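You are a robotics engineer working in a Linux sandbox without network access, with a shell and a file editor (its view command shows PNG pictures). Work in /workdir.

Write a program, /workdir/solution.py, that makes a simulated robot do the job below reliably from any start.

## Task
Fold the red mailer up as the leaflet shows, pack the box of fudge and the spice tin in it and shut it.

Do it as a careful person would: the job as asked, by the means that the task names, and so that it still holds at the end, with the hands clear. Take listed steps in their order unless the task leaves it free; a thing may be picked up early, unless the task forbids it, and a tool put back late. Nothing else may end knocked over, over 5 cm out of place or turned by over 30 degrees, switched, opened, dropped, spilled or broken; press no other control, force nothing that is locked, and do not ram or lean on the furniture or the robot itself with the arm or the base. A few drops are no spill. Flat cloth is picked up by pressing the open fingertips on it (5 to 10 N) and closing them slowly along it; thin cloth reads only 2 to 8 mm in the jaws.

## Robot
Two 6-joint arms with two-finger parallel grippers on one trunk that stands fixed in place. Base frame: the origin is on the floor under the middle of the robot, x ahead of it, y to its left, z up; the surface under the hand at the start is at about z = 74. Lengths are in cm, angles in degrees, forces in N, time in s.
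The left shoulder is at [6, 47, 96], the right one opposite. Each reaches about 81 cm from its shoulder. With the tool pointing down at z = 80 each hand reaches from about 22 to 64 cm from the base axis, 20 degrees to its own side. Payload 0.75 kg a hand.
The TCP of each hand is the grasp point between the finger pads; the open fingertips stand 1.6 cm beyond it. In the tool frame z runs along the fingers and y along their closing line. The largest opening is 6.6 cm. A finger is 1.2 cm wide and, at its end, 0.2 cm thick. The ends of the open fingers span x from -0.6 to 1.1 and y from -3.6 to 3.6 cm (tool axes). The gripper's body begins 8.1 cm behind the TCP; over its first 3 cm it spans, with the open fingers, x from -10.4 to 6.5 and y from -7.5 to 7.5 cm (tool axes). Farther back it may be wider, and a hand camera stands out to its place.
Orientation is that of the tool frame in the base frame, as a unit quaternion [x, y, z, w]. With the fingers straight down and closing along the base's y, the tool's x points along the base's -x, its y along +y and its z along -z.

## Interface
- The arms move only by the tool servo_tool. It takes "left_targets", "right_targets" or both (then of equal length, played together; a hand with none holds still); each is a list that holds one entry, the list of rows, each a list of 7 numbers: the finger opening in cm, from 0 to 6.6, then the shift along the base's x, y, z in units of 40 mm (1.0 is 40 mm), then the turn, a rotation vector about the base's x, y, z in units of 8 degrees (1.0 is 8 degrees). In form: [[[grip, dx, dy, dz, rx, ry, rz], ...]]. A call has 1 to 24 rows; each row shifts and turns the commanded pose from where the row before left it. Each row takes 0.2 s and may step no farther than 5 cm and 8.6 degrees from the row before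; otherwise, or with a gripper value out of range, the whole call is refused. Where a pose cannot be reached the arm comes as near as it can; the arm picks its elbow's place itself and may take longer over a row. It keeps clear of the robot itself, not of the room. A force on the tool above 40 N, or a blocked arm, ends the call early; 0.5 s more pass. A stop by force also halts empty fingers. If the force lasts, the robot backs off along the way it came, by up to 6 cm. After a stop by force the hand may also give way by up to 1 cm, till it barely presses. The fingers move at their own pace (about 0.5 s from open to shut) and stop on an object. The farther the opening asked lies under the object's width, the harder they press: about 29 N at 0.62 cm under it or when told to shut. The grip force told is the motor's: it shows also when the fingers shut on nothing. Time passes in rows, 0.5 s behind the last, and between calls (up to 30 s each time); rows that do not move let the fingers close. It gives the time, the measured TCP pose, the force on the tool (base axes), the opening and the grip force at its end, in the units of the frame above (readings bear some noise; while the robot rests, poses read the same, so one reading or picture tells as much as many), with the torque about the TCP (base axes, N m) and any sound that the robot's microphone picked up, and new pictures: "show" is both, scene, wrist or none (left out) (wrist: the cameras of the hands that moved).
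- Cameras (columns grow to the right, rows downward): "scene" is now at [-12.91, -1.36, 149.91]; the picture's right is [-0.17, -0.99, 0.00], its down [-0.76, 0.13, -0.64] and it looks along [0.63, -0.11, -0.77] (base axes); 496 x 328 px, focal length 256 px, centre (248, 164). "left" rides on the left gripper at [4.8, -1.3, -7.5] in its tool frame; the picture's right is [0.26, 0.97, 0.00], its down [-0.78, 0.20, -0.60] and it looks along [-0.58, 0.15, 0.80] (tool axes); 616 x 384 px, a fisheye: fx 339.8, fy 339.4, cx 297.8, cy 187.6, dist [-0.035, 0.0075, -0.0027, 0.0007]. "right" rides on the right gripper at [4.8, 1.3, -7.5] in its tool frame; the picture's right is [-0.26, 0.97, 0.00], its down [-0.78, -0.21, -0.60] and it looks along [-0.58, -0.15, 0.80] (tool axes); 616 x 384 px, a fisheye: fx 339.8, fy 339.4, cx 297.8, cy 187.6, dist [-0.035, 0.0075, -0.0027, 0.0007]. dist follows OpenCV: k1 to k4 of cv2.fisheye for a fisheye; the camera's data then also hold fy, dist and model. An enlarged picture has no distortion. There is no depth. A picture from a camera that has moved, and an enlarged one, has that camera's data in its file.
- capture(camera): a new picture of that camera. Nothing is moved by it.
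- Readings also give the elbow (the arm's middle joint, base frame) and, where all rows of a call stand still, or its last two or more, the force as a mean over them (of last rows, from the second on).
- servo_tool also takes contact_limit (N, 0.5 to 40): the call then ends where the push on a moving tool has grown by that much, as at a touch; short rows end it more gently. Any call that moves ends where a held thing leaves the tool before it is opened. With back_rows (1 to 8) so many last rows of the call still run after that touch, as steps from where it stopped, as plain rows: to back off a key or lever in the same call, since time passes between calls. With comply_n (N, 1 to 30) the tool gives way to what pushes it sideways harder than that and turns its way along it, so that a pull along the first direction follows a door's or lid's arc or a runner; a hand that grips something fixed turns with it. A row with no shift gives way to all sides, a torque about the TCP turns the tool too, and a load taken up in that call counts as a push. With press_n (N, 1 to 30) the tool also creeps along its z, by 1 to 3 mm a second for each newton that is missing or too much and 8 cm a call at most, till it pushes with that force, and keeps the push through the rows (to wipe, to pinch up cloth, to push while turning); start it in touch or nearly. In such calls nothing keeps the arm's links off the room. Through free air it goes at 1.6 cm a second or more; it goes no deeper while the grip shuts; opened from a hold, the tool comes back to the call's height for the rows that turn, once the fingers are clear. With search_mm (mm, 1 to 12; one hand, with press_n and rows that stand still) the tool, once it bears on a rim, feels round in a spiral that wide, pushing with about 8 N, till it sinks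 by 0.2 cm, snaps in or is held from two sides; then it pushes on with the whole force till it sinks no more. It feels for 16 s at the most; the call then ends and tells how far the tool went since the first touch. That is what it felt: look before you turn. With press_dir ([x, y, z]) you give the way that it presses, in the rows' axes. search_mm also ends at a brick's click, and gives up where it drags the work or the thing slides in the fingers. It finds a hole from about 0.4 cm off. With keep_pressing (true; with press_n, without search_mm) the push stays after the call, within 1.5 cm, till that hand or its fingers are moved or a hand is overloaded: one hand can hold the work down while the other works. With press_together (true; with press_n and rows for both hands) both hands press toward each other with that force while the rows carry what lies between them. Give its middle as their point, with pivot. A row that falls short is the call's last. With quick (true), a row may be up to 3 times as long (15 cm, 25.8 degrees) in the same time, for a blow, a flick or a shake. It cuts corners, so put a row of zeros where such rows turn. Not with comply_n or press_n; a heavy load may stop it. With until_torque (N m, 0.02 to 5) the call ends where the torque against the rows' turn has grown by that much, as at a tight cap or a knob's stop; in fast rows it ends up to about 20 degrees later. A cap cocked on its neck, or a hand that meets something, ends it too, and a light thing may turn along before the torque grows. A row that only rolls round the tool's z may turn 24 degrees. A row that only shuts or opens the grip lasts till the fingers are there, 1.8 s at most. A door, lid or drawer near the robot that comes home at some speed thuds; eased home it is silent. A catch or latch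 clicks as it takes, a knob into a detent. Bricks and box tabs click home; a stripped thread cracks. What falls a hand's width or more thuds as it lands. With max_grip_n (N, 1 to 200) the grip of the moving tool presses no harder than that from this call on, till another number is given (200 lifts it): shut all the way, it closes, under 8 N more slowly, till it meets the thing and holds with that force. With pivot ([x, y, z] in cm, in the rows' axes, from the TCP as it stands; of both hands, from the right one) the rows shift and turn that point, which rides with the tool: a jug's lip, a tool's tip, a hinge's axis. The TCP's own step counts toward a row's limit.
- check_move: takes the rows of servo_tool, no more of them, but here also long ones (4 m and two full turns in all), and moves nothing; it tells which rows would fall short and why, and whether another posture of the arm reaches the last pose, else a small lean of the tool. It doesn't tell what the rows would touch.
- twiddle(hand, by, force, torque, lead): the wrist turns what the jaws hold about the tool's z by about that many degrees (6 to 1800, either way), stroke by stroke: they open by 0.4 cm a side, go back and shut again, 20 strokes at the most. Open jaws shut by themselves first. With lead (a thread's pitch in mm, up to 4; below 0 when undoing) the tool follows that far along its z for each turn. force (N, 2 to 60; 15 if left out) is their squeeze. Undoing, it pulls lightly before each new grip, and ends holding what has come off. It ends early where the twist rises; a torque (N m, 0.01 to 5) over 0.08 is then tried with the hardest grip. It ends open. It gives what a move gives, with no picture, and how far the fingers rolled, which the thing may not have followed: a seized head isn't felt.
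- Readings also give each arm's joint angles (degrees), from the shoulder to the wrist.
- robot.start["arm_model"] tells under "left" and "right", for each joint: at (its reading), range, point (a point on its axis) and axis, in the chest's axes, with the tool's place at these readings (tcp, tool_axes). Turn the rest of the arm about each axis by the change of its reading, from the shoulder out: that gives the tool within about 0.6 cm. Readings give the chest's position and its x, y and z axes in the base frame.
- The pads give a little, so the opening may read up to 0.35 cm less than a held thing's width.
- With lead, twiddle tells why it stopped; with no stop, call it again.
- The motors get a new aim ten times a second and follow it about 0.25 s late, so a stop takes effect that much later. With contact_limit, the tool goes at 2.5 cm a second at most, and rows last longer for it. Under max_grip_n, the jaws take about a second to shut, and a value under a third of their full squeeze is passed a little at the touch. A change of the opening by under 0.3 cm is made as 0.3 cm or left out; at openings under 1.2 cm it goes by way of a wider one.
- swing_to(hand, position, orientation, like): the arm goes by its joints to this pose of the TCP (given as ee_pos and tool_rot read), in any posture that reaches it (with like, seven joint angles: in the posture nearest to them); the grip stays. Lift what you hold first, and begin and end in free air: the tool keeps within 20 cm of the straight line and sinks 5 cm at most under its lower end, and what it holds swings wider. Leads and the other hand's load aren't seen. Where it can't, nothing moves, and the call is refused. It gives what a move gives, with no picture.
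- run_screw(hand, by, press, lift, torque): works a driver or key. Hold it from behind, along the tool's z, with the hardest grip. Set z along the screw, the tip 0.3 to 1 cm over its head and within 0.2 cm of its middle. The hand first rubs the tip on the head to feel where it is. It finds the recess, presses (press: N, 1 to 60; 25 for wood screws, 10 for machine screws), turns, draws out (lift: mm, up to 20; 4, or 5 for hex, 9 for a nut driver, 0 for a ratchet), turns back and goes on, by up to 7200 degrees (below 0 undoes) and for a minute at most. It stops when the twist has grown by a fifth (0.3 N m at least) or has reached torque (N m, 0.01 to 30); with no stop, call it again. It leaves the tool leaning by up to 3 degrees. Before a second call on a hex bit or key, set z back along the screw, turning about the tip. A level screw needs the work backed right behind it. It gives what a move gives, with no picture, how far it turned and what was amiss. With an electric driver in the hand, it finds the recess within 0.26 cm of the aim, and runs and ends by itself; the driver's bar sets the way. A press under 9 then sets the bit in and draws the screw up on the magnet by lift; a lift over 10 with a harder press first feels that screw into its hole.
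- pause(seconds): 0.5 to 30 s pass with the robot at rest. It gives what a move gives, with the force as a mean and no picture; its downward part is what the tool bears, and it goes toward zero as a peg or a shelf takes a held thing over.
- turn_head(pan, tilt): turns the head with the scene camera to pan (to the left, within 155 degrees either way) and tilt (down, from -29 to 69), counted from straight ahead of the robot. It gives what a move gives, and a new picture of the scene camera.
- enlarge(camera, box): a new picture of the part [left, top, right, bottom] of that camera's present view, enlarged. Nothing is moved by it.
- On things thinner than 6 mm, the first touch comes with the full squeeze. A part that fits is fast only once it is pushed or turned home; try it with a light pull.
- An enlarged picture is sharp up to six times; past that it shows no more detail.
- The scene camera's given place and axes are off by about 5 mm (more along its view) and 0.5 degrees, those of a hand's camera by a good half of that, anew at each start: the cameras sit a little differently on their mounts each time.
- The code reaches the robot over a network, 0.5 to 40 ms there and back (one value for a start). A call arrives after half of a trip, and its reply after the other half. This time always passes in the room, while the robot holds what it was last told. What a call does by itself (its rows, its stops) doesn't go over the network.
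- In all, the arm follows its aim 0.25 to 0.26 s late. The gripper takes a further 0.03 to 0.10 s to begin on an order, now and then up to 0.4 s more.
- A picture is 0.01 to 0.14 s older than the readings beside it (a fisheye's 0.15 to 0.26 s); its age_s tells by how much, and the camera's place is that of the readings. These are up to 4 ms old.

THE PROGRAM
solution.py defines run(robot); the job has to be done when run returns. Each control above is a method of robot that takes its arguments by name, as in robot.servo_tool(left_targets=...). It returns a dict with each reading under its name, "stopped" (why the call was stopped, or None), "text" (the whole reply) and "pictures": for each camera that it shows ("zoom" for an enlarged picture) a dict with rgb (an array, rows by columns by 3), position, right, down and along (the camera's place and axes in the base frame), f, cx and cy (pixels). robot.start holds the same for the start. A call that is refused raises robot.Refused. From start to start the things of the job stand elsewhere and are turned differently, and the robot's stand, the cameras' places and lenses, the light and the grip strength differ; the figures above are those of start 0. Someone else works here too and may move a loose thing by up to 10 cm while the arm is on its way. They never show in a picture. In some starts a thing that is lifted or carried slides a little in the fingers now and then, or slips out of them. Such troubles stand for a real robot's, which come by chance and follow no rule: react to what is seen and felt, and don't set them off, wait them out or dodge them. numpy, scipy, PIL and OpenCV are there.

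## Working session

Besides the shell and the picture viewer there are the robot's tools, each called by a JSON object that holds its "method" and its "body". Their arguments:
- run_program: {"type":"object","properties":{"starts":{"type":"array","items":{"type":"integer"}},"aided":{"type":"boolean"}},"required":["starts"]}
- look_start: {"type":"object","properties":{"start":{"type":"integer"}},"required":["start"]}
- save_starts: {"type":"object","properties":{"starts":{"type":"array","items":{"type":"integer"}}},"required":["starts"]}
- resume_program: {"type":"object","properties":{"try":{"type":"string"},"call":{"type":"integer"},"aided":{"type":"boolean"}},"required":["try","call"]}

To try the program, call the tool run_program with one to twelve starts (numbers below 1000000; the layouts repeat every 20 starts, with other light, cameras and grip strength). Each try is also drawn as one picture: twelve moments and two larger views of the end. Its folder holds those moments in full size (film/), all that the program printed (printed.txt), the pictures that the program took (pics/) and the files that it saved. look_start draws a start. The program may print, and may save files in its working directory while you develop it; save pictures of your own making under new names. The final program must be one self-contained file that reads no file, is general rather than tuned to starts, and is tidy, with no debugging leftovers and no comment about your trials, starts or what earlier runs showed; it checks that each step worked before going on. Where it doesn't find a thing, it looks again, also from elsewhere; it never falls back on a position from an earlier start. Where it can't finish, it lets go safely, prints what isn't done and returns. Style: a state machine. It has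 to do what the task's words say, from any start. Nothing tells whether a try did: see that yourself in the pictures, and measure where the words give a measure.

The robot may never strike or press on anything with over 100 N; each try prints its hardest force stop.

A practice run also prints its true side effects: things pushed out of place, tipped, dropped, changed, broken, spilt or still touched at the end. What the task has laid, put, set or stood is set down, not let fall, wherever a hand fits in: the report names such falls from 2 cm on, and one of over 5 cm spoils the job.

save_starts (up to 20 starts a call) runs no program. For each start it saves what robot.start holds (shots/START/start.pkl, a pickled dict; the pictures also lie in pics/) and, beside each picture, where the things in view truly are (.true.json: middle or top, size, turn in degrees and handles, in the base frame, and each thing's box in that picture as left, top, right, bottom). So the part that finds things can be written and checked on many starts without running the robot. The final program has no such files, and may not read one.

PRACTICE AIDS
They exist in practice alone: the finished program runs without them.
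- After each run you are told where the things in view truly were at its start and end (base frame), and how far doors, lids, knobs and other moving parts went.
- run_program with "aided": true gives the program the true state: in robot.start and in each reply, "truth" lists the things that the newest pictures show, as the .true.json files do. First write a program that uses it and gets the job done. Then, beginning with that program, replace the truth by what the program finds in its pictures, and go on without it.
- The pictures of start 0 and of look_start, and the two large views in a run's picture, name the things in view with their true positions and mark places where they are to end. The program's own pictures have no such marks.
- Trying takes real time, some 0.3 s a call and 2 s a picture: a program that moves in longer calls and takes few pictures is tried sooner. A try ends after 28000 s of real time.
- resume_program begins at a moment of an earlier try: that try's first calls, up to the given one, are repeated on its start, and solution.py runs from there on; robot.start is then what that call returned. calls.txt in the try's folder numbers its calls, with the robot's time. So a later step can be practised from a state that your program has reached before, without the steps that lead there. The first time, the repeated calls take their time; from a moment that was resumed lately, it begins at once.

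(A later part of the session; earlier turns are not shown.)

```bash
cd /workdir; cat src/d_sight.py src/e_eyes.py
```

```text
# --------------------------------------------------------------------------
# Finding the blank, the free table and the things to pack
# --------------------------------------------------------------------------
CELL = 0.5
MAP_X, MAP_Y = np.arange(10, 90, CELL), np.arange(-55, 70, CELL)
TABLE_COLOUR = np.array([140.0, 168.0, 152.0])


def is_cream(rgb):
    return (rgb[..., 0] > 0.93 * rgb[..., 1]) & (rgb[..., 0] < 1.35 * rgb[..., 1]) & (rgb[..., 1] > 100)


def is_blue(rgb):
    return (rgb[..., 2] > 1.22 * rgb[..., 1] + 6) & (rgb[..., 2] > 1.3 * rgb[..., 0])


def shade(rgb):
    """Hue and brightness, on scales that do not depend on the exposure."""
    logs = 100 * np.log(rgb + 8)
    return logs - logs[..., 1:2] * [1.0, 0.6, 1.0]


def top_view(camera, height=0.0):
    """The picture laid out on a level plane over the table, one pixel a map cell; unseen cells are NaN."""
    points = np.stack(np.meshgrid(MAP_X, MAP_Y, [TABLE + height], indexing="ij"), -1)[:, :, 0]
    ahead = (points - camera["position"]) @ camera["along"] > 1.0
    return np.where(ahead[..., None], sample(camera["image"], project(camera, points)), np.nan)


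def stamp(outlines, yaw, radius):
    """Some outlines, turned, as a square of map cells round their origin."""
    half = int(radius / CELL)
    fine = np.zeros((4 * (2 * half + 1),) * 2, np.uint8)
    for outline in outlines:
        cells = (np.array(outline) @ rot_z(yaw)[:2, :2].T / CELL + half + 0.5) * 4 - 0.5
        cv2.fillPoly(fine, [np.round(cells[:, ::-1] * 16).astype(np.int32)], 255, shift=4)
    return cv2.resize(fine, None, fx=0.25, fy=0.25, interpolation=cv2.INTER_AREA).astype("f4") / 255


def grown(cells, by):
    size = 2 * int(round(by / CELL)) + 1
    return cv2.dilate(cells, cv2.getStructuringElement(cv2.MORPH_ELLIPSE, (size, size)))


def overlap(cells, shape):
    """For each place of a stamp on the map, the sum of the cells below it."""
    return cv2.filter2D(np.nan_to_num(cells).astype("f4"), -1, shape, borderType=cv2.BORDER_CONSTANT)


def best_place(yaws, scores):
    """(score, x, y, yaw) at the peak of the maps scores(yaw)."""
    peaks = [(cv2.minMaxLoc(scores(yaw)), yaw) for yaw in yaws]
    (_, score, _, (column, row)), yaw = max(peaks, key=lambda peak: peak[0][1])
    return score, MAP_X[row], MAP_Y[column], float(yaw)


def find_blank(camera):
    """Where the flat blank lies, or None."""
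    view = top_view(camera)
    red, other = is_red(view), is_backdrop(view)

    def scores(yaw):
        shape = stamp([panel[3] for panel in PANELS.values()], yaw, 34)
        return (overlap(red, 2 * shape - grown(shape, 2.5)) - overlap(other, shape)) / shape.sum()

    yaw = best_place(range(-180, 180, 6), scores)[3]
    score, *place = best_place(np.arange(yaw - 4, yaw + 5), scores)
    return Mailer(*place) if score > 0.4 else None


def table_gains(picture, blank):
    """Factors that give the table round the blank its usual colour, or None."""
    points, _, normals = blank.edges(picture["position"], blank.silhouette(picture["position"]))
    colours = sample(picture["image"], project(picture, np.array([points + gap * normals for gap in (1.5, 3, 5)]))).reshape(-1, 3)
    colours = colours[(colours[:, 1] > colours[:, 0]) & (colours[:, 1] > 70) & (colours[:, 1] < 250)]
    return TABLE_COLOUR / np.median(colours, 0) if len(colours) > 40 else None


Goods = namedtuple("Goods", "name outline width height squeeze colour")
FUDGE = Goods("box of fudge", ((4.9, 2.6), (-4.9, 2.6), (-4.9, -2.6), (4.9, -2.6)), 5.2, 1.9, 7.0, is_cream)
TIN = Goods("spice tin", tuple((2.8 * cosd(a), 2.8 * sind(a)) for a in range(0, 360, 10)), 5.6, 1.9, 12.0, is_blue)


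class Item:
    """One of the goods, with its middle at p and its axes R; the fingers close along its y."""

    def __init__(self, goods, p, R):
        self.goods, self.p, self.R = goods, np.asarray(p, float), R

    @classmethod
    def lying(cls, goods, x, y, yaw):
        return cls(goods, [x, y, TABLE + goods.height / 2], rot_z(yaw))

    @property
    def yaw(self):
        return np.degrees(np.arctan2(self.R[1, 0], self.R[0, 0]))

    def changed(self, x):
        """Shifted by x[:3] and turned by x[3:], both in its own axes."""
        return Item(self.goods, self.p + self.R @ x[:3], self.R @ from_rotvec(x[3:]))

    def silhouette(self, eye):
        """Points, tangents and outward directions along the outline that an eye above sees, in the item's axes."""
        eye, rim = (eye - self.p) @ self.R, []
        for a, b, normal in outline_edges(self.goods.outline):
            facing = normal @ (eye[:2] - a) > 0
            count = max(1, int(np.linalg.norm(b - a) / 0.3))
            rim += [((*(a + (b - a) * f), self.goods.height * (0.5 - facing)), (*(b - a), 0), (*normal, -1.0 * facing))
                    for f in (np.arange(count) + 0.5) / count]
        return np.swapaxes(np.array(rim), 0, 1)


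def find_item(camera, goods, near=None):
    """Where one of the goods lies on the table, or None; near is (x, y, radius) to search in."""
    view = top_view(camera, 0.7 * goods.height)
    like, table = goods.colour(view), is_green(view)
    x, y, radius = near or (35, 0, 55)
    region = np.hypot(MAP_X[:, None] - x, MAP_Y - y) < radius

    def scores(yaw):
        shape = stamp([goods.outline], yaw, 9)
        ring = grown(shape, 2.5) - grown(shape, 1.0)
        fill = overlap(like, shape) / shape.sum()
        if goods is TIN:
            fill = np.minimum(fill + overlap(view.min(-1) > 130, stamp([np.array(goods.outline) * 0.7], 0, 9)) / shape.sum(), 4 * fill)
        around = (0.3 * overlap(table, ring) - overlap(like, ring)) / ring.sum()
        return ((fill - overlap(table, shape) / shape.sum() + around) * region).astype("f4")

    score, *place = best_place(range(0, 180, 8) if goods is FUDGE else [0], scores)
    return Item.lying(goods, *place) if score > 0.55 else None


def fit_item(camera, item, doubt):
    """The item moved so that its outline lies on the edges in a picture, or None."""
    x, like = np.zeros(6), item.goods.colour
    pixels = camera["f"] / np.linalg.norm(item.p - camera["position"])
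    size = 2 * int(0.17 * pixels) + 1
    camera = {**camera, "image": cv2.morphologyEx(camera["image"], cv2.MORPH_CLOSE, cv2.getStructuringElement(cv2.MORPH_ELLIPSE, (size, size)))}

    def beyond(rgb):
        return (~like(rgb) | (rgb[..., 1] < 120) & (rgb[..., 1] > rgb[..., 0])) & ~(is_hand(rgb) & (rgb[..., 2] > 0.92 * rgb[..., 1])) & ~is_blue(rgb)

    def misfit(y):
        seen = item.changed(y)
        return ((project(camera, seen.p + points[found] @ seen.R.T) - edge) * across).sum(1) / max(0.7, 0.15 * reach * pixels)

    for reach in [r for r in (1.6, 1.1, 0.7, 0.4, 0.25, 0.25) if r <= 1.6 * max(doubt[:3])]:
        seen = item.changed(x)
        points, tangents, outward = seen.silhouette(camera["position"])
        found, edge, across = find_edges(camera, seen.p + points @ seen.R.T, tangents @ seen.R.T, outward @ seen.R.T, int(np.clip(reach * pixels, 3, 60)),
                                         like, beyond, shade)
        if len(found) < 0.25 * len(points):
            return None
        x, _, errors = robust_fit(misfit, x, np.maximum(doubt, 1e-3), (1.5,))
    return item.changed(x) if np.median(np.abs(errors)) < 1.6 else None


class Eyes:
    """The cameras, with their errors taken out."""

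    def __init__(self, rig):
        self.rig = rig
        self.head = smoothed(rig.reply["pictures"]["scene"])
        self.shift = np.zeros(6)
        self.gains = dict.fromkeys(("scene", *HANDS), 1.0)

    def scene(self):
        self.head = smoothed(self.rig.call("capture", camera="scene")["pictures"]["scene"], self.gains["scene"])
        return shifted(self.head, self.shift)

    def zoom(self, centre, radius):
        """An enlarged picture round a point."""
        camera, (rows, columns) = shifted(self.head, self.shift), self.head["rgb"].shape[:2]
        x, y = project(camera, centre)
        r = camera["f"] * radius / ((centre - camera["position"]) @ camera["along"])
        box = [max(0, x - 1.5 * r), max(0, y - r), min(columns, x + 1.5 * r), min(rows, y + r)]
        picture = self.rig.call("enlarge", camera="scene", box=[int(round(b)) for b in box])["pictures"]["zoom"]
        return shifted(smoothed(picture, self.gains["scene"]), self.shift)

    def hand(self, hand):
        picture = smoothed(self.rig.call("capture", camera=hand)["pictures"][hand], self.gains[hand])
        return self.rig[hand].camera(picture, self.rig[hand].q)

    def calibrate(self, blank):
        """Look at the flat blank from several sides with both hands; returns where it lies."""
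        rig, centre = self.rig, blank.at(0, 2)
        views = []
        for roll, inward, forward_, height in ((0, 0, 0, 90), (55, 0, 10, 86), (55, 25, -10, 88), (-35, 10, -15, 85), (-35, -15, 15, 89)):
            goals = {}
            for hand in HANDS:
                s = -MIRROR[hand]
                R = rot_x(-s * inward) @ rot_y(forward_) @ rot_z(-s * roll) @ tool_frame(-UP, [0, 1, 0])
                p = np.array([centre[0] - 1 - 3 * (roll < 0), centre[1] + s * (16 if roll > 0 else 12), height])
                for _ in range(30):
                    if rig[hand].can_reach([(p, R, OPEN)], 6):
                        break
                    p = p + unit((np.array([36, 26 * s, height]) - p))
                goals[hand] = (p, R, OPEN)
            rig.travel(goals, settle=2, show="wrist")
            views += [(hand, rig[hand].q.copy(), smoothed(rig.reply["pictures"][hand])) for hand in HANDS]
        self.shift = np.zeros(6)
        views.append(("scene", None, self.zoom(blank.at(0, 7), 24)))
        blank, self.shift, good = calibrate(rig, views, blank)
        if min(good["left"], good["right"]) < 3 or not good["scene"]:
            raise Trouble("could not calibrate the cameras on the blank")
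        for name in self.gains:
            gains = [table_gains(picture if name == "scene" else rig[name].camera(picture, q), blank) for own, q, picture in views if own == name]
            self.gains[name] = self.gains[name] * np.median([g for g in gains if g is not None] or [np.ones(3)], 0)
        return blank

    def follow_mailer(self, mailer, hands=(), slack=0.8, loose=None):
        """Where the mailer is now; each hand that looks also corrects its own place."""
        cameras = [self.zoom(mailer.at(0, 5, 2), 20)] + [self.hand(hand) for hand in hands]
        doubts = [[0.03] * 6] + [[0.2] * 3 + [0.15] * 3] * len(hands)
        mailer, shifts, counts = track(mailer, cameras, doubts, slack, loose or {})
        for hand, camera, shift, count in zip(hands, cameras[1:], shifts[1:], counts[1:]):
            arm = self.rig[hand]
            if count >= 25:
                arm.base = arm.base + shift[:3] + np.cross(np.radians(shift[3:]), arm.tips - camera["position"])
        self.last = (shifts, counts)
        return mailer
```

```bash
cd /workdir; head -c 29000 src/h_moves.py
```

```text
# --------------------------------------------------------------------------
# Moves on the mailer
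# --------------------------------------------------------------------------
HAND_OF = {"L": "left", "R": "right"}
OTHER = {"left": "right", "right": "left", "L": "R", "R": "L"}
WORK_PLACE = (36.8, 5.5, -90.0)
HOLD = 21
EAR_WALL = 85.0

Fold = namedtuple("Fold", "name hinge out length camera lean opening force")


SWEEP = ((4.0, -2.8, 1.5), (4.0, -0.8, 2.0), (3.9, 0.8, 3.6), (3.2, 2.2, 5.0), (1.8, 3.3, 5.0), (0.2, 3.6, 5.0),
         (-1.4, 3.1, 5.0), (-2.4, 2.2, 3.6), (-2.9, 1.2, 2.0), (-2.9, 0.3, SHUT))


def sweep_round(crease, out, ahead, R, steps=SWEEP):
    """Poses in which one finger sweeps a panel round its crease, from `out` through `ahead`, and pinches it flat."""
    return [tips_at(crease + a * out + b * ahead, R, opening, ahead) for a, b, opening in steps]


def toward_shoulder(hand, point):
    return unit((SHOULDER[hand] - point) * [1, 1, 0])


class Moves:
    """What the hands can do to the mailer."""

    def __init__(self, rig):
        self.rig = rig
        self.eyes = Eyes(rig)
        self.mailer = None

    def look(self, *hands, slack=0.8, loose=None):
        self.mailer = self.eyes.follow_mailer(self.mailer, hands, slack, loose)
        return self.mailer

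    def rest_pose(self, hand):
        s = -MIRROR[hand]
        return np.array([31.0, 5.0 + 27.0 * s, 95.0]), hand_frame([0, 0, 0], [1, 0, 0], [0, -s, 0]), self.rig[hand].grip

    def rise(self, *hands, height=84.0):
        """Straight up until the fingertips are at a height."""
        low = [hand for hand in hands if self.rig[hand].tips[2] < height - 0.5]
        if low:
            self.rig.follow({hand: through([self.rig[hand].pose, moved(self.rig[hand].pose, UP * (height - self.rig[hand].tips[2]))], 2.5)
                             for hand in low}, free=True)

    def room(self, pose, other):
        """How far a hand keeps from the other hand, the robot's platform and the mailer."""
        return min(hands_gap(pose, other), platform_gap(pose), self.mailer.clearance([pose]))

    def route(self, hand, goal, other=None):
        """A way through free air, straight by the joints or round by some roomy poses."""
        arm, other = self.rig[hand], other or self.rig[OTHER[hand]].pose
        start = arm.target
        need = min(1.5, self.room(start, other) - 0.3, self.room(goal, other) - 0.3)
        floor = min((p + R @ TIP)[2] for p, R, _ in (start, goal)) - 1.5
        aside = np.array([-1.0, -7.0 * MIRROR[hand], 3.0])
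        rest = self.rest_pose(hand)
        for stops in ([], [moved(start, 4 * UP)], [moved(goal, 4 * UP)], [moved(start, aside)], [moved(goal, aside)],
                      [moved(start, aside), moved(goal, aside)], [moved(start, 2 * aside), moved(goal, 2 * aside)],
                      [moved(start, aside), rest, moved(goal, aside)], [moved(start, 8 * UP), rest, moved(goal, 8 * UP)]):
            if arm.can_reach(stops):
                poses = [start, *stops, goal]
                way = [pose for a, b in zip(poses, poses[1:]) for pose in arm.joint_way(b, a)]
                if all(self.room(pose, other) > need and (pose[0] + pose[1] @ TIP)[2] > floor for pose in way):
                    return way
        raise Trouble(f"found no free way for the {hand} hand")

    def travel(self, goals):
        """Move hands through free air, together where their ways keep apart."""
        if len(goals) == 2:
            try:
                ways = {hand: self.route(hand, goals[hand], goals[OTHER[hand]]) for hand in HANDS}
                if min(hands_gap(*[way[min(k, len(way) - 1)] for way in ways.values()]) for k in range(max(map(len, ways.values())))) > 2:
                    self.rig.follow(ways, free=True)
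                    return
            except Trouble:
                pass
        for hand in sorted(goals, key=lambda hand: -hands_gap(goals[hand], self.rig[OTHER[hand]].pose)):
            self.rig.follow({hand: self.route(hand, goals[hand])}, free=True)

    def withdraw(self, *hands):
        self.rise(*hands)
        self.travel({hand: self.rest_pose(hand) for hand in hands})

    def come_down(self, poses, above=0.7, height=83.0):
        """Bring hands from above to a little over some poses."""
        self.travel({hand: moved(pose, UP * max(above + 1, height - (pose[0] + pose[1] @ TIP)[2])) for hand, pose in poses.items()})
        self.rig.follow({hand: through([self.rig[hand].target, moved(pose, UP * (above + 1))], 2.5) for hand, pose in poses.items()}, free=True)
        self.rig.follow({hand: through([self.rig[hand].target, moved(pose, UP * above)], 0.6) for hand, pose in poses.items()}, free=True)

    def push_down(self, hand, force, **options):
        """Push straight down; the soft arm needs a command that slants toward its shoulder for that."""
        self.rig.press(hand, force, unit(-UP + 0.3 * toward_shoulder(hand, self.rig[hand].tips)), **options)

    def touch(self, hand, height=CARD):
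        """Lower the fingertips onto a surface of known height, and correct the hand's own height by that."""
        arm = self.rig[hand]
        self.push_down(hand, 4)
        R = arm.pose[1]
        lowest = arm.tips[2] - 0.5 * abs(R[2, 0]) - (arm.width / 2 + 0.1) * abs(R[2, 1])
        print("   touch", hand, f1(TABLE + height - lowest, 2))
        arm.base[2] += np.clip(TABLE + height - lowest, -0.8, 0.8)

    def bear_down(self, hand, force, keep=False, height=CARD):
        self.touch(hand, height)
        self.push_down(hand, force, **({"keep_pressing": True} if keep else {}))

    def frame(self, lean, closing, camera):
        """Tool axes from level vectors in the mailer's axes."""
        return hand_frame(*(self.mailer.axes @ [*vector, 0.0] for vector in (lean, closing, camera)))

    def hold_base(self, hand, spot, R):
        """Pin the base to the table with shut fingers."""
        self.come_down({hand: tips_at(self.mailer.at(*spot, CARD), R)}, above=0.5)
        self.bear_down(hand, HOLD, keep=True)

    def slide_blank(self, goal):
        """Slide the flat blank toward a place with a fingertip of each hand on it."""
        m = self.mailer
        turn = wrap(goal.yaw - m.yaw)
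        count = int(np.ceil(max(np.hypot(goal.x - m.x, goal.y - m.y) / 0.8, abs(turn) / 2.0, 1)))
        places = [Mailer(m.x + (goal.x - m.x) * f, m.y + (goal.y - m.y) * f, m.yaw + turn * f) for f in np.linspace(0, 1, count + 1)]
        spots = [(0, 0), (0, 17), (0, 25)] + [(s * u, v) for s in (-1, 1) for u, v in ((12, 0), (19, 0), (5, 0), (10.5, 17.5))]

        def way(hand, spot, lean):
            out = []
            for place in places:
                point = place.at(*spot, CARD)
                back = toward_shoulder(hand, point)
                out.append(tips_at(point, hand_frame(lean * back, np.cross(UP, back), back)))
            return out

        options = {hand: [] for hand in HANDS}
        for hand in HANDS:
            for spot in spots:
                for lean in (0, 15, 30):
                    poses = way(hand, spot, lean)
                    if self.rig[hand].can_reach(poses[::4] + [poses[-1], moved(poses[0], 8 * UP), moved(poses[-1], 8 * UP)], 5):
                        options[hand].append((spot, lean, poses))
                        break
        pairs = [(min(np.hypot(*np.subtract(a[0], b[0])), 32) - 0.1 * (a[1] + b[1]), a[2], b[2])
                 for a in options["left"] for b in options["right"]
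                 if min(hands_gap(a[2][k], b[2][k]) for k in (0, count // 2, count)) > 2.5 and a[2][0][0][1] > b[2][0][0][1]]
        if not pairs:
            raise Trouble("found no way to slide the blank")
        ways = dict(zip(HANDS, max(pairs, key=lambda pair: pair[0])[1:]))
        self.come_down({hand: ways[hand][0] for hand in HANDS}, above=0.5)
        for hand in HANDS:
            self.bear_down(hand, 9)
        depth = {hand: self.rig[hand].tips[2] - TABLE - CARD for hand in HANDS}
        ways = {hand: [moved(pose, UP * depth[hand]) for pose in ways[hand][1:]] for hand in HANDS}
        for _ in range(4):
            self.rig.follow(ways, settle=1, press_n=9, press_dir=[0.0, 0.0, -1.0])
            self.note("sliding")
            if max(np.linalg.norm((ways[hand][-1][0] - self.rig[hand].pose[0])[:2]) for hand in HANDS) < 0.3:
                break
            ways = {hand: through([self.rig[hand].pose, ways[hand][-1]], 0.5) for hand in HANDS}
        self.rise(*HANDS)

    def finger_at(self, fold, angle, gap=0.0, depth=0.0):
        """The pose whose outer finger bears on a panel that stands at an angle.

        The fingertip reaches past the panel's edge by depth; gap keeps the pad away from the panel.
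        """
        m = self.mailer
        out, R = m.axes @ [*fold.out, 0.0], self.frame(fold.lean, fold.out, fold.camera)
        along, face = out * cosd(angle) + UP * sind(angle), out * sind(angle) - UP * cosd(angle)
        point = m.at(*fold.hinge, CARD / 2) + fold.length * along + CARD / 2 * face
        if angle < 90 - np.dot(fold.lean, fold.out):
            point = point + depth * R[:, 2] + gap * out
        else:
            point = point - depth * along + gap * face
        return tips_at(point, R, fold.opening, out)

    def edge_angle(self, fold):
        """How steeply the line from a crease to the free edge beyond it rises."""
        R, t = self.mailer.panel_poses()[fold.name]
        edge = R @ [*(np.array(fold.hinge) + fold.length * np.array(fold.out)), 0.0] + t - self.mailer.at(*fold.hinge, CARD / 2)
        return np.degrees(np.arctan2(edge[2], edge @ self.mailer.axes @ [*fold.out, 0.0]))

    def lift_edge(self, hand, fold, last, force):
        """Press a pad against a panel's edge and rise with it to an angle; says whether the edge came along."""
        arm, first = self.rig[hand], max(0.0, self.edge_angle(fold))
        inward, clear = -self.mailer.axes @ [*fold.out, 0.0], fold.length * sind(first)
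        contact = self.finger_at(fold, first, 0.0, min(1.2, clear - 0.3))
        self.rig.line(hand, moved(contact, 0.5 * UP - 0.7 * inward), moved(contact, 0.1 * UP - 0.4 * inward), step=0.5, free=True)
        if clear < 0.9:
            self.rig.press(hand, 3.0, -UP, rows=9)
        level = arm.pose[0][2]

        def drawn_in(height):
            return fold.length * cosd(first) - np.sqrt(fold.length**2 - min(clear + height, 0.95 * fold.length) ** 2)

        self.rig.nudge(hand, ((contact[0] - arm.pose[0]) @ inward + force / 8) * inward)
        for _ in range(24):
            risen, felt = arm.pose[0][2] - level, -arm.force @ inward
            print(f"      risen {risen:.2f} ahead {(arm.pose[0] - contact[0]) @ inward - drawn_in(risen):.2f} F {f1(arm.force,0)}")
            if (arm.pose[0] - contact[0]) @ inward > drawn_in(risen) + 1.5 + min(1.2, clear):
                break
            if clear + risen > fold.length * sind(last) - 0.2:
                self.note("lifted")
                return True
            step = (0.5 if risen < 1.5 else 0.8) * (felt > 0.8 * force - 1)
            follow = drawn_in(risen + step) - drawn_in(risen)
            self.rig.nudge(hand, step * UP + (follow + np.clip((force - felt) / 12, -0.3, 0.5)) * inward)
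        self.note("slipped")
        return False

    def let_edge_go(self, hand, fold):
        out = self.mailer.axes @ [*fold.out, 0.0]
        arm = self.rig[hand]
        self.rig.line(hand, moved(arm.pose, ((self.finger_at(fold, 0, 1.6)[0] - arm.pose[0]) @ out) * out), step=0.8, free=True)
        self.note("let go")

    def pry(self, hand, fold):
        """Bend a flat panel up just enough for a pad to get below its edge."""
        for _ in range(5):
            if fold.length * sind(self.edge_angle(fold)) > 0.9:
                return
            if self.rig[hand].tips[2] > TABLE + 6:
                self.come_down({hand: self.finger_at(fold, 0.0, 0.8)}, above=1.5)
            self.look(hand)
            self.lift_edge(hand, fold, 40, fold.force)
            self.let_edge_go(hand, fold)
        raise Trouble(f"could not lift the {fold.name}")

    def get_under(self, hand, fold, angle=48):
        """Raise a pried panel on a pad."""
        for _ in range(3):
            self.rig.line(hand, moved(self.finger_at(fold, self.edge_angle(fold), 1.0), 0.5 * UP), step=1.5, free=True)
            self.look(hand)
            if self.lift_edge(hand, fold, angle, 4.5):
                return
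            self.let_edge_go(hand, fold)
        raise Trouble(f"could not get under the {fold.name}")

    def lead(self, hand, fold, angle):
        """Push a raised panel on over its crease."""
        depth = min(1.3, fold.length * sind(55) - (self.rig[hand].pose[0] - self.finger_at(fold, 0)[0])[2])
        self.rig.follow({hand: [self.finger_at(fold, a, 0.0, np.interp(a, [55, 80], [max(0.6, depth), 1.3]))
                                for a in (*range(57, int(angle) - 3, 6), angle)]}, settle=2)
        self.note("led")

    def crease(self, hand, fold, angle, seconds):
        """Fold a flat panel well over, hold it there so that the crease sets, and let it come back."""
        self.pry(hand, fold)
        self.get_under(hand, fold)
        self.lead(hand, fold, angle)
        self.rig.call("pause", seconds=seconds)
        self.note("held")
        rest = 0.6 * (angle - 13)
        self.rig.follow({hand: [self.finger_at(fold, a, gap, 1.3) for a, gap in
                                [(a, 0.0) for a in np.arange(angle - 10, rest, -14)] + [(rest, 0.6), (rest, 1.2)]]}, free=True)
        self.rise(hand, height=TABLE + max(10.0, fold.length + 2))

    def side_point(self, side, outer, top, inner, reach, gap=0.0):
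        """A point on the outside of a side's inner wall, `reach` from its crease."""
        total = outer + top + inner
        links = ((6.5, outer), (0.69, outer + top), (reach, total), (CARD / 2 + gap, total - 90))
        out, height = sum(length * np.array([cosd(angle), sind(angle)]) for length, angle in links)
        return self.mailer.at(SIDES[side] * (8.83 + out), -0.5, CARD / 2 + height)

    def side_push(self, side, outer, top, inner, depth, gap=0.0, opening=4.6):
        """The pose whose outer finger bears on a side's edge, or on its face once that is steep enough."""
        s, total = SIDES[side], outer + top + inner
        lean = np.interp(outer, [0, 60], [9, 16])
        R = self.frame((s * lean, np.interp(outer, [0, 50], [-3, -9])), (1, 0), (0, 1))
        out = s * self.mailer.axes[:, 0]
        if total < 90 - lean:
            point = self.side_point(side, outer, top, inner, 6.26) + depth * R[:, 2] + gap * out
        else:
            point = self.side_point(side, outer, top, inner, 6.26 - depth, gap)
        return tips_at(point, R, opening, out)

    def raise_side(self, side):
        """Bend a side up against the ears and fold the strip at its top over, so that both creases set."""
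        s, hand = SIDES[side], HAND_OF[side]
        fold = Fold("inner " + side, (s * 15.33, -0.5), (s, 0), 6.95, (0, 1), (9 * s, -3), 4.6, 10)
        self.pry(hand, fold)
        self.get_under(hand, fold, 40)
        self.rig.follow({hand: [self.side_push(side, a, 10, np.interp(a, [30, 70], [38, 33]), np.interp(a, [3, 45], [1.0, 2.0]))
                                for a in np.arange(3, 60, 3)]})
        self.rig.follow({hand: [self.side_push(side, a, np.interp(a, [60, 90], [10, 7]), np.interp(a, [60, 90], [33, 22]),
                                               np.interp(a, [60, 88], [2.2, 5.1]), 0.0, np.interp(a, [60, 80], [4.6, OPEN]))
                                for a in np.arange(60, 91, 2)]})
        self.note("raised")
        for tops in (np.arange(12, 45, 6), np.arange(48, 75, 6), np.arange(78, 103, 6)):
            self.rig.follow({hand: [self.side_push(side, 92, top, 34, 5.1, -0.15, OPEN) for top in tops]})
            self.note("top")
        self.rig.call("pause", seconds=5)
        self.note("held", [hand])
        self.rig.follow({hand: [self.side_push(side, *angles, 5.1, gap, OPEN) for *angles, gap in
                                ((88, 88, 24, 0), (82, 76, 20, 0), (76, 66, 18, 0), (70, 58, 16, 0), (62, 52, 15, 0), (54, 50, 14, 0), (48, 48, 13, 0.8))]}, free=True)
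        self.rise(hand, height=90.0)
        self.note("side raised")

    def ear_sweep(self, side, camera, lean):
        """Poses that sweep a front ear round with one finger and end pinching it to the standing wall."""
        m, s = self.mailer, SIDES[side]
        _, V, _ = m.axes.T
        up, inward = UP * sind(EAR_WALL) - V * cosd(EAR_WALL), V * sind(EAR_WALL) + UP * cosd(EAR_WALL)
        R = from_rotvec((90 - EAR_WALL) * m.axes[:, 0]) @ self.frame((s * lean, 0), (0, 1), (s * camera, 0))
        return sweep_round(m.at(s * 8.48, -5.4, CARD / 2) + 3.0 * up, s * m.axes[:, 0], inward, R)

    def plan_front_ears(self):
        """A posture for each hand in which both reach their sweeps and keep apart."""
        options = {}
        for side, hand in HAND_OF.items():
            postures = [(-1, lean) for lean in (15, 8, 22, 0, 30)] + [(1, lean) for lean in (22, 30, 15, 36)]
            options[side] = [posture for posture in postures for sweep in [self.ear_sweep(side, *posture)]
                             if self.rig[hand].can_reach(sweep + [moved(sweep[0], 7 * UP), moved(sweep[-1], 7 * UP)], 4)]
        for _, left, right in sorted((i + k, a, b) for i, a in enumerate(options["L"]) for k, b in enumerate(options["R"])):
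            a, b = self.ear_sweep("L", *left), self.ear_sweep("R", *right)
            if min(hands_gap(moved(x, height * UP), y) for own, other in ((a, b), (b, a)) for x, y in [(own[-2], other[-1])] for height in (0, 3, 7)) > 1.0:
                return {"L": left, "R": right}
        raise Trouble("found no way to fold the front ears")

    def pinch_front_wall(self, side, posture):
        """Take hold of the standing front wall and keep it nearly upright."""
        hand, V = HAND_OF[side], self.mailer.axes[:, 1]
        hold = moved(self.ear_sweep(side, *posture)[-1], -0.3 * V)
        self.come_down({hand: moved(hold, -1.0 * V, 5.0)}, above=0.0)
        self.rig.line(hand, moved(hold, 0, 1.5), hold, step=0.5, settle=4)

    def fold_front_ear(self, side, posture):
        hand, sweep = HAND_OF[side], self.ear_sweep(side, *posture)
        self.come_down({hand: sweep[0]}, above=0.0)
        for part in (sweep[:4], sweep[3:7], sweep[6:9]):
            self.rig.follow({hand: through(part, 0.8)})
            self.note("sweep")
        self.rig.line(hand, sweep[-1], step=0.5, settle=4)
        self.note("pinched")

    def carry(self, hands, goal):
        """Slide the mailer to a place with the hands that hold it."""
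        m, turn = self.mailer, wrap(goal.yaw - self.mailer.yaw)
        count = int(np.ceil(max(np.hypot(goal.x - m.x, goal.y - m.y) / 0.6, abs(turn) / 2.0, 1)))
        places = [m.changed(f * np.array([goal.x - m.x, goal.y - m.y, turn])) for f in np.arange(1, count + 1) / count]
        self.rig.follow({hand: [(place.at(0, 0) + place.axes @ m.axes.T @ (p - m.at(0, 0)), place.axes @ m.axes.T @ R, opening) for place in places]
                         for hand in hands for p, R, opening in [self.rig[hand].target]}, settle=2)
        self.mailer = places[-1]

    def release_front_wall(self, side, posture):
        hand, sweep = HAND_OF[side], self.ear_sweep(side, *posture)
        self.rig.line(hand, sweep[-2], moved(sweep[-2], 2.0 * self.mailer.axes[:, 1], OPEN), step=0.7, free=True)
        self.rise(hand)

    def back_ear_pinch(self, side, spot, lean, opening=SHUT):
        """The pose with a spot of a back ear between the fingertips; spot counts up the wall and away from it."""
        angle = self.mailer.angles["back"]
        along, height = rot_z(angle)[:2, :2] @ spot
        point = self.mailer.at(SIDES[side] * 8.48, 5.4 + along, CARD / 2 + height)
        return tips_at(point, self.frame((0, lean), (1, 0), (0, -SIDES[side])), opening)

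    def pinch_back_ears(self, pinches):
        """pinches: for each side, the spot and the hand's lean."""
        poses = {HAND_OF[side]: self.back_ear_pinch(side, *pinch) for side, pinch in pinches.items()}
        self.come_down({hand: moved(pose, -0.6 * MIRROR[hand] * self.mailer.axes[:, 0], 3.2) for hand, pose in poses.items()}, above=0.0, height=84.0)
        self.rig.follow({hand: through([self.rig[hand].target, pose], 0.2) for hand, pose in poses.items()}, settle=3)
        self.note("ears pinched")

    def turn_back_wall(self, hands, goal, within, limit):
        """Turn the back wall up by pinched ears until it is seen at an angle; the table keeps the base from turning along."""
        m, turned = self.mailer, 0.0
        poses, hinge = {hand: self.rig[hand].target for hand in hands}, m.at(0, 5.4, CARD / 2)
        for _ in range(4):
            lack = goal - self.mailer.angles["back"]
            if abs(lack) < within:
                return
            step = min(lack, limit - turned)
            turns = [from_rotvec(a * m.axes[:, 0]) for a in turned + np.linspace(0, step, 2 + int(abs(step) / 3))[1:]]
            self.rig.follow({hand: [(hinge + turn @ (p - hinge), turn @ R, SHUT) for turn in turns] for hand, (p, R, _) in poses.items()}, settle=1)
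            turned += step
            self.mailer.angles["back"] = goal - 2
            self.note("back wall")
            self.look(loose={"back": 12})
        raise Trouble("could not raise the back wall")

    def raise_back_wall(self):
        """Both hands turn the back wall part of the way; the left one ends the turn while the right one holds the base."""
        self.pinch_back_ears({"L": ((1.8, 3.2), 15), "R": ((1.8, 3.2), 5)})
        self.turn_back_wall(HANDS, 37, 8, 38)
        self.let_go("left", height=84.0)
        self.pinch_back_ears({"L": ((3.2, 3.1), 30)})
        self.let_go("right", height=84.0)
        self.come_down({"right": self.astride("R", CARD, 3.0, 0.4)}, above=0.5)
        self.rig.press("right", 5)
        self.rig.press("right", 18, keep_pressing=True)
        self.note("astride")
        self.turn_back_wall(["left"], 89, 1.3, 64)

    def let_go(self, hand, opening=2.4, height=88.0):
        if self.rig[hand].force[2] > 12:
            self.push_down(hand, 3)
        self.rig.follow({hand: [moved(self.rig[hand].target, 0, opening)]}, settle=3, max_grip_n=200)
        self.rise(hand, height=height)

    def astride(self, side, height, opening, inward=0.0):
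        """The pose with a finger on each side of the line where a side's ears stand."""
        return tips_at(self.mailer.at(SIDES[side] * (8.48 - inward), 1.5, height), self.frame((0, -18), (1, 0), (0, 1)), opening)

    def clamp_ears(self, side):
        """Pinch the ears of one side with the fingertips pressed on the base: that holds the mailer and its back wall."""
        hand = HAND_OF[side]
        self.rig.line(hand, moved(self.rig[hand].pose, 1.2 * UP), self.astride(side, 1.2, 1.2), self.astride(side, 0.8, 1.2), step=0.4, free=True)
        self.note("straddling")
        self.clamp(hand)

    def clamp(self, hand):
        self.push_down(hand, 6)
        self.rig[hand].grip = SHUT
        self.push_down(hand, 18, rows=10, keep_pressing=True, max_grip_n=200)

    def roll_side(self, side):
        """Push a creased side upright, roll its inner wall over the ears and pinch it home."""
        s, hand = SIDES[side], HAND_OF[side]
        out = s * self.mailer.axes[:, 0]

        def at(outer, top, inner, reach, lean, opening=None, gap=0.0):
            point = self.side_point(side, outer, top, inner, reach, gap)
            opening = opening or (self.mailer.at(s * 9.1, 0) - point) @ out / cosd(lean)
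            return tips_at(point, self.frame((s * lean, -9), (1, 0), (0, 1)), opening, -out)

        def low(opening, lean=2):
            return tips_at(self.mailer.at(s * 9.05, -0.5, 0.75), self.frame((s * lean, -9), (1, 0), (0, 1)), opening, out)

        self.come_down({hand: at(50, 50, 15, 3.0, 18, OPEN, 2.5)}, above=0.0, height=88.0)
        self.rig.line(hand, *[at(*angles, 3.0, 18, OPEN, 0.3) for angles in ((50, 50, 15), (65, 54, 18), (78, 58, 21), (91, 62, 23))], step=0.5)
        self.rig.line(hand, at(91, 70, 25, 3.0, 18), at(91, 86, 32, 3.3, 16), step=0.4)
        self.note("closed in")
        self.rig.line(hand, at(91, 93, 41, 4.0, 12), at(91, 95, 50, 5.2, 6), low(4.2), step=0.4)
        self.note("down")
        self.touch(hand)
        heard = self.rig.clicks
        for opening in (2.6, 1.8, 1.2):
            self.rig.line(hand, low(opening), step=0.1)
            self.note("closing")
        self.seat_wall(side, heard)

    def seat_wall(self, side, heard):
        """Drag a rolled inner wall down between the pads till its tabs click."""
        hand = HAND_OF[side]
        rig, arm = self.rig, self.rig[hand]
        for squeeze in (8, 12, 16, 6, 12):
            if rig.clicks > heard:
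                break
            rig.line(hand, moved(arm.pose, 0, 1.4), moved(arm.pose, (TABLE + 2.2 - arm.tips[2]) * UP, 1.4), step=0.4)
            self.note("up")
            rig.follow({hand: [moved(arm.target, 0, SHUT)]}, settle=6, max_grip_n=squeeze)
            self.note("squeezed")
            rig.line(hand, moved(arm.target, (1.4 + 0.07 * squeeze) * (0.2 * toward_shoulder(hand, arm.tips) - UP)), step=0.3)
            self.note("dragged")
        if rig.clicks == heard:
            raise Trouble(f"the tabs of the {hand} wall did not click")
```

```bash
cd /workdir; tail -c +29001 src/h_moves.py; cat src/i_pack.py src/j_lid.py src/k_job.py
```

```text
# --------------------------------------------------------------------------
# Picking the goods up and setting them down
# --------------------------------------------------------------------------
PAD = TIP - [0.0, 0.0, 0.65]
PITCH = 13.0
PACKED = {FUDGE: (-3.3, 0.45, 9.0), TIN: (3.5, 0.4, -9.0)}


def grasp_at(item, pitch, opening=OPEN):
    """The pose with the pads beside an item's middle; the fisheye is on its +x side and the hand leans the other way."""
    R = hand_frame(-pitch * item.R[:, 0], item.R[:, 1], item.R[:, 0])
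    return item.p - R @ PAD, R, opening


def turned(item, angle):
    return item.changed(np.array([0, 0, 0, 0, 0, angle]))


def item_points(item):
    outline = np.array([a + (b - a) * f for a, b, _ in outline_edges(item.goods.outline)
                        for f in np.arange(0, 1, 1 / np.ceil(np.linalg.norm(b - a)))])
    return item.p + np.concatenate([np.c_[outline, np.full(len(outline), z * item.goods.height)] for z in (-0.5, 0.5)]) @ item.R.T


class Packing(Moves):
    """Moves on the fudge and the tin."""

    def sight(self, goods, near, radius):
        """Look for one of the goods round a point with the scene camera."""
        camera = self.eyes.zoom(np.array([*near[:2], TABLE]), radius + 5)
        item = find_item(camera, goods, (*near[:2], radius))
        return item and (fit_item(camera, item, [0.8, 0.8, 0, 0, 0, 8]) or item)

    def sight_from(self, hand, item, radius):
        """Look for an item with a hand's camera, which also tells the hand's height; the item's turn changes as little as it can."""
        camera = self.eyes.hand(hand)
        seen = find_item(camera, item.goods, (*item.p[:2], radius))
        seen = seen and fit_item(camera, seen, [0.8, 0.8, 0.6, 0, 0, 8])
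        if seen is None:
            return None
        self.rig[hand].base[2] += item.p[2] - seen.p[2]
        print("   height corrected by", f1(item.p[2] - seen.p[2], 2))
        return Item.lying(item.goods, *seen.p[:2], item.yaw + (wrap(seen.yaw - item.yaw, 180) if item.goods is FUDGE else 0))

    def plan_grasp(self, item, hands, others):
        """(hand, the item turned to suit, pitch) of the best grasp, or None."""
        options = []
        for hand in hands:
            for turn in range(0, 360, 180 if item.goods is FUDGE else 15):
                for pitch in (PITCH, 20.0, 27.0, 34.0):
                    pose = grasp_at(turned(item, turn), pitch)
                    if self.rig[hand].can_reach([pose, moved(pose, 4 * UP), moved(pose, 10 * UP)], 4):
                        room = min([self.mailer.clearance([pose, moved(pose, 5 * UP)]) - 1] + [distance_to_hand(item_points(other), pose) for other in others])
                        ease = joint_margin(self.rig[hand].joints(*pose[:2]))
                        if room > 0.3:
                            options.append((min(room, 2.0) + min(ease, 30) / 30 - pitch / 7, hand, turn, pitch))
                        break
        if not options:
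            return None
        _, hand, turn, pitch = max(options)
        return hand, turned(item, turn), pitch

    def pick(self, hand, item, pitch):
        """Take an item off the table; returns it in the tool's axes, or None if it is not there."""
        rig, arm = self.rig, self.rig[hand]
        self.come_down({hand: grasp_at(item, pitch)}, above=5.5)
        for radius, above in ((6.0, 2.6), (1.5, 2.6), (1.5, 2.6)):
            seen = self.sight_from(hand, item, radius)
            if seen is None:
                return None
            item, off = seen, grasp_at(seen, pitch)[0] - arm.pose[0]
            print("   seen", f1(item.p, 2), f1(item.yaw), "off", f1(off, 2))
            if radius < 2 and abs(off @ item.R[:, 1]) < 0.25:
                break
            rig.line(hand, moved(grasp_at(item, pitch), above * UP), free=True, settle=1)
        rig.line(hand, moved(grasp_at(item, pitch), 0.4 * UP), step=0.5, free=True)
        self.note("astride item")
        self.push_down(hand, 3)
        self.note("on table")
        if arm.tips[2] > TABLE + 1.1:
            return None
        rig.line(hand, moved(arm.pose, 0.25 * UP), free=True)
        rig.follow({hand: [moved(arm.target, 0, SHUT)]}, settle=8, max_grip_n=item.goods.squeeze)
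        self.note("gripped")
        p, R, _ = arm.pose
        held = Item(item.goods, R.T @ (item.p - p) * [1, 0, 1], R.T @ item.R)
        held.p[2] = PAD[2]
        if not self.holds(hand, held):
            return None
        rig.line(hand, moved(arm.target, 2.0 * UP), free=True, carrying=True)
        return held

    def holds(self, hand, held):
        return abs(self.rig[hand].width - held.goods.width + 0.1) < 0.5

    def in_hand(self, hand, held):
        """The held item's place in the tool's axes as the hand's camera shows it."""
        if not self.holds(hand, held):
            raise Trouble(f"the {held.goods.name} slipped out of the fingers")
        camera = in_axes(self.eyes.hand(hand), *self.rig[hand].pose[:2])
        seen = fit_item(camera, held, [0.7, 0.1, 0.3, 1.0, 7.0, 1.5])
        print("   in hand", f1(held.p, 2), "->", seen and (f1(seen.p, 2), f1(to_rotvec(held.R.T @ seen.R))))
        return seen or held

    def holding(self, held, goal, unpitch=0.0):
        """The hand's pose that brings a held item to a goal."""
        R = goal.R @ rot_y(unpitch) @ held.R.T
        return goal.p - R @ held.p, R, SHUT

    def set_down(self, hand, pose, width, shift=0.0):
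        """Lower a held item to just over a pose, shift it, lower it till it rests, and let go."""
        rig, arm = self.rig, self.rig[hand]
        rig.line(hand, moved(pose, 0.3 * UP), moved(pose, 0.2 * UP + shift), step=0.6, carrying=True)
        self.note("lowered")
        self.push_down(hand, 3)
        self.note("set down")
        rig.follow({hand: [moved(arm.target, 0, min(OPEN, width + 0.7))]}, settle=3, max_grip_n=200)
        self.note("released")

    def packed(self, goods, back=0.0):
        u, v, tilt = PACKED[goods]
        m = self.mailer
        return Item(goods, m.at(u, v - back, CARD + goods.height / 2 + 0.4), m.axes @ rot_y(tilt) @ rot_z(90))

    def pack(self, hand, held):
        """Carry a held item over the side wall and set it down in the box."""
        rig, arm, goods, U = self.rig, self.rig[hand], held.goods, self.mailer.axes[:, 0]
        unpitch = next((a for a in (0, 5, 10, 15, 20, 25) for pose in [self.holding(held, self.packed(goods), a)]
                        if arm.can_reach([pose, moved(pose, 7 * UP)]) and pose[1][:, 2] @ self.mailer.axes[:, 1] < sind(19)), 0)

        def over(back):
            return moved(self.holding(held, self.packed(goods, back), unpitch), 7.3 * UP)

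        beside = moved(over(2.0), (17 * MIRROR[hand] - PACKED[goods][0]) * U)
        self.rise(hand, height=TABLE + 5)
        rig.follow({hand: self.route(hand, beside)}, free=True, carrying=True)
        held = self.in_hand(hand, held)
        rig.line(hand, over(2.0), step=2.0, free=True, carrying=True)
        self.look(hand, loose={"lid": 4, "back": 2})
        held = self.in_hand(hand, held)
        rig.line(hand, over(0.0), step=0.5, carrying=True)
        self.note("over the box", [hand])
        self.set_down(hand, self.holding(held, self.packed(goods), unpitch), goods.width, -0.6 * U * (goods is TIN))
        rig.line(hand, moved(arm.pose, -3.0 * arm.pose[1][:, 2] * [0, 0, 1] + 0.45 * np.sign(PACKED[goods][2]) * U),
                 moved(arm.pose, 8.5 * UP + 1.2 * np.sign(PACKED[goods][2]) * U - 1.0 * self.mailer.axes[:, 1]), free=True)
        self.note("packed", [hand])


# --------------------------------------------------------------------------
# Shutting the lid
# --------------------------------------------------------------------------
FLAP_SWEEP = ((4.8, -2.8, 1.5), (4.8, -0.8, 2.0), (4.8, 1.4, 4.0), (4.5, 3.3, 6.0), (3.4, 4.7, OPEN), (1.8, 5.1, OPEN), (0.0, 4.8, 6.2))
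FLAP_SPOT, FLAP_LEAN = 0.5, -18.0
FLAP_ANGLE = 114.0


class Closing(Moves):
    """Moves on the lid, its wings and its flap."""

    def wing_sweep(self, side, steps=SWEEP):
        """The sweep of a wing, with the fingers coming nearly level from its side."""
        s, (R, t) = SIDES[side], self.mailer.panel_poses()["lid"]
        out, up, ahead = s * R[:, 0], R[:, 1], R[:, 2]
        tool = tool_frame(-out * sind(72) - up * cosd(72), ahead)
        tool = tool if tool[2, 0] < 0 else tool @ rot_z(180)
        return sweep_round(R @ [s * 7.75, 18.2, 0] + t, out, ahead, tool, steps)

    def hold_lid(self, side):
        """Pinch the standing lid from the side, over its flat wing."""
        hand = HAND_OF[side]
        ready, near, *hold = self.wing_sweep(side, ((8.5, 2.5, 5.0), (-1.8, 2.5, 5.0), (-1.8, 0.8, 1.6), (-1.8, 0.0, SHUT)))
        self.travel({hand: ready})
        self.rig.line(hand, near, step=1.5, free=True)
        self.rig.line(hand, *hold, step=0.5, settle=4)
        self.note("lid held", [hand])

    def fold_wing(self, side, keep):
        """Sweep a wing over toward the lid; either keep it pinched there or let it come back upright."""
        hand = HAND_OF[side]
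        back = (*SWEEP[7:3:-1], (7.0, 3.0, 5.0))
        ready, *sweep = self.wing_sweep(side, ((8.0, -2.8, 1.5), *SWEEP[:-1], SWEEP[-1] if keep else (-2.9, 1.0, 1.2)))
        self.travel({hand: ready})
        self.rig.line(hand, sweep[0], step=1.5, free=True)
        self.rig.follow({hand: through(sweep[:-1], 0.8)})
        self.rig.line(hand, sweep[-1], step=0.5, settle=4)
        self.note("wing pinched")
        if not keep:
            self.leave_lid(side, back)

    def leave_lid(self, side, steps):
        self.rig.line(HAND_OF[side], *self.wing_sweep(side, steps), step=0.9, free=True)
        self.note("lid left")

    def flap_frame(self, lean):
        """Tool axes for the left hand over the lid; lean is toward the back."""
        return from_rotvec(-lean * self.mailer.axes[:, 0]) @ self.frame((FLAP_LEAN, 0), (0, 1), (1, 0))

    def wedge(self, lid, reach=3.8):
        """The pose with one fingertip on the folded flap and the other on the back of the lid."""
        V, poses = self.mailer.axes[:, 1], self.mailer.changed(angles={"lid": lid, "flap": FLAP_ANGLE}).panel_poses()
        front, ridge = (R @ [FLAP_SPOT, v, -CARD / 2] + t for (R, t), v in ((poses["flap"], 22.38 + reach), (poses["lid"], 22.38)))
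        R, normal = self.flap_frame(-min(15.0, lid / 2)), poses["lid"][0][:, 2]
        return tips_at(front, R, min(OPEN, abs((ridge - front) @ normal / (R[:, 1] @ normal))), -V)

    def on_lid(self, lid, reach, lean):
        """The pose of the open hand with its rear fingertip on the lid."""
        R, t = self.mailer.changed(angles={"lid": lid}).panel_poses()["lid"]
        return tips_at(R @ [FLAP_SPOT, 11.9 + reach, -CARD / 2] + t, self.flap_frame(lean), OPEN, self.mailer.axes[:, 1])

    def fold_flap(self):
        """With the lid held: sweep the flap over and keep it and the lid in a wedge."""
        R, t = self.mailer.panel_poses()["lid"]
        sweep = sweep_round(R @ [FLAP_SPOT, 22.38, 0] + t, R[:, 1], R[:, 2], self.flap_frame(0), FLAP_SWEEP)
        self.travel({"left": moved(sweep[0], -9 * R[:, 0])})
        self.rig.line("left", sweep[0], step=1.5, free=True)
        for part in (sweep[:4], sweep[3:5], sweep[4:], [sweep[-1], self.wedge(self.mailer.angles["lid"])]):
            self.rig.follow({"left": through(part, 0.8)}, settle=1)
            self.note("flap")

    def hold_wall_top(self):
        """Hold the box down by its right wall, clear of the lid's way."""
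        self.come_down({"right": tips_at(self.mailer.at(8.65, -1.5, 6.8), self.frame((25, 0), (1, 0), (0, 1)), 0.6)}, above=0.5)
        self.rig.press("right", 5)
        self.rig.press("right", 16, keep_pressing=True)
        self.note("wall top held", ["right"])

    def lower_lid(self):
        for angles in (np.arange(self.mailer.angles["lid"] + 4, 30, 4), np.arange(32, 50, 4), np.arange(51, 64, 3)):
            self.rig.follow({"left": [self.wedge(a) for a in angles]})
            self.note("lowering")
        for steps in (((66, 4.9, -14), (72, 5.7, -8)), ((80, 6.4, 0), (88, 6.8, 6))):
            self.rig.line("left", *[self.on_lid(*step) for step in steps], step=0.5)
            self.note("shutting")
        self.rise("left", height=TABLE + 10.5)
        self.note("tucked")

    def press_lid(self):
        """Press the lid home near its front edge."""
        self.come_down({"left": tips_at(self.mailer.at(0, -3.6, 6.8), self.flap_frame(5))}, above=2.2, height=85.0)
        self.rig.line("left", moved(self.rig["left"].target, -2.0 * UP), step=0.3)
        self.note("on lid")
        self.push_down("left", 6)
        self.push_down("left", 14, rows=10)
        self.rig.call("pause", seconds=15)
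        self.note("pressed")
        self.rise("left")
        self.note("shut")


class Job(Packing, Closing):
    pass
```

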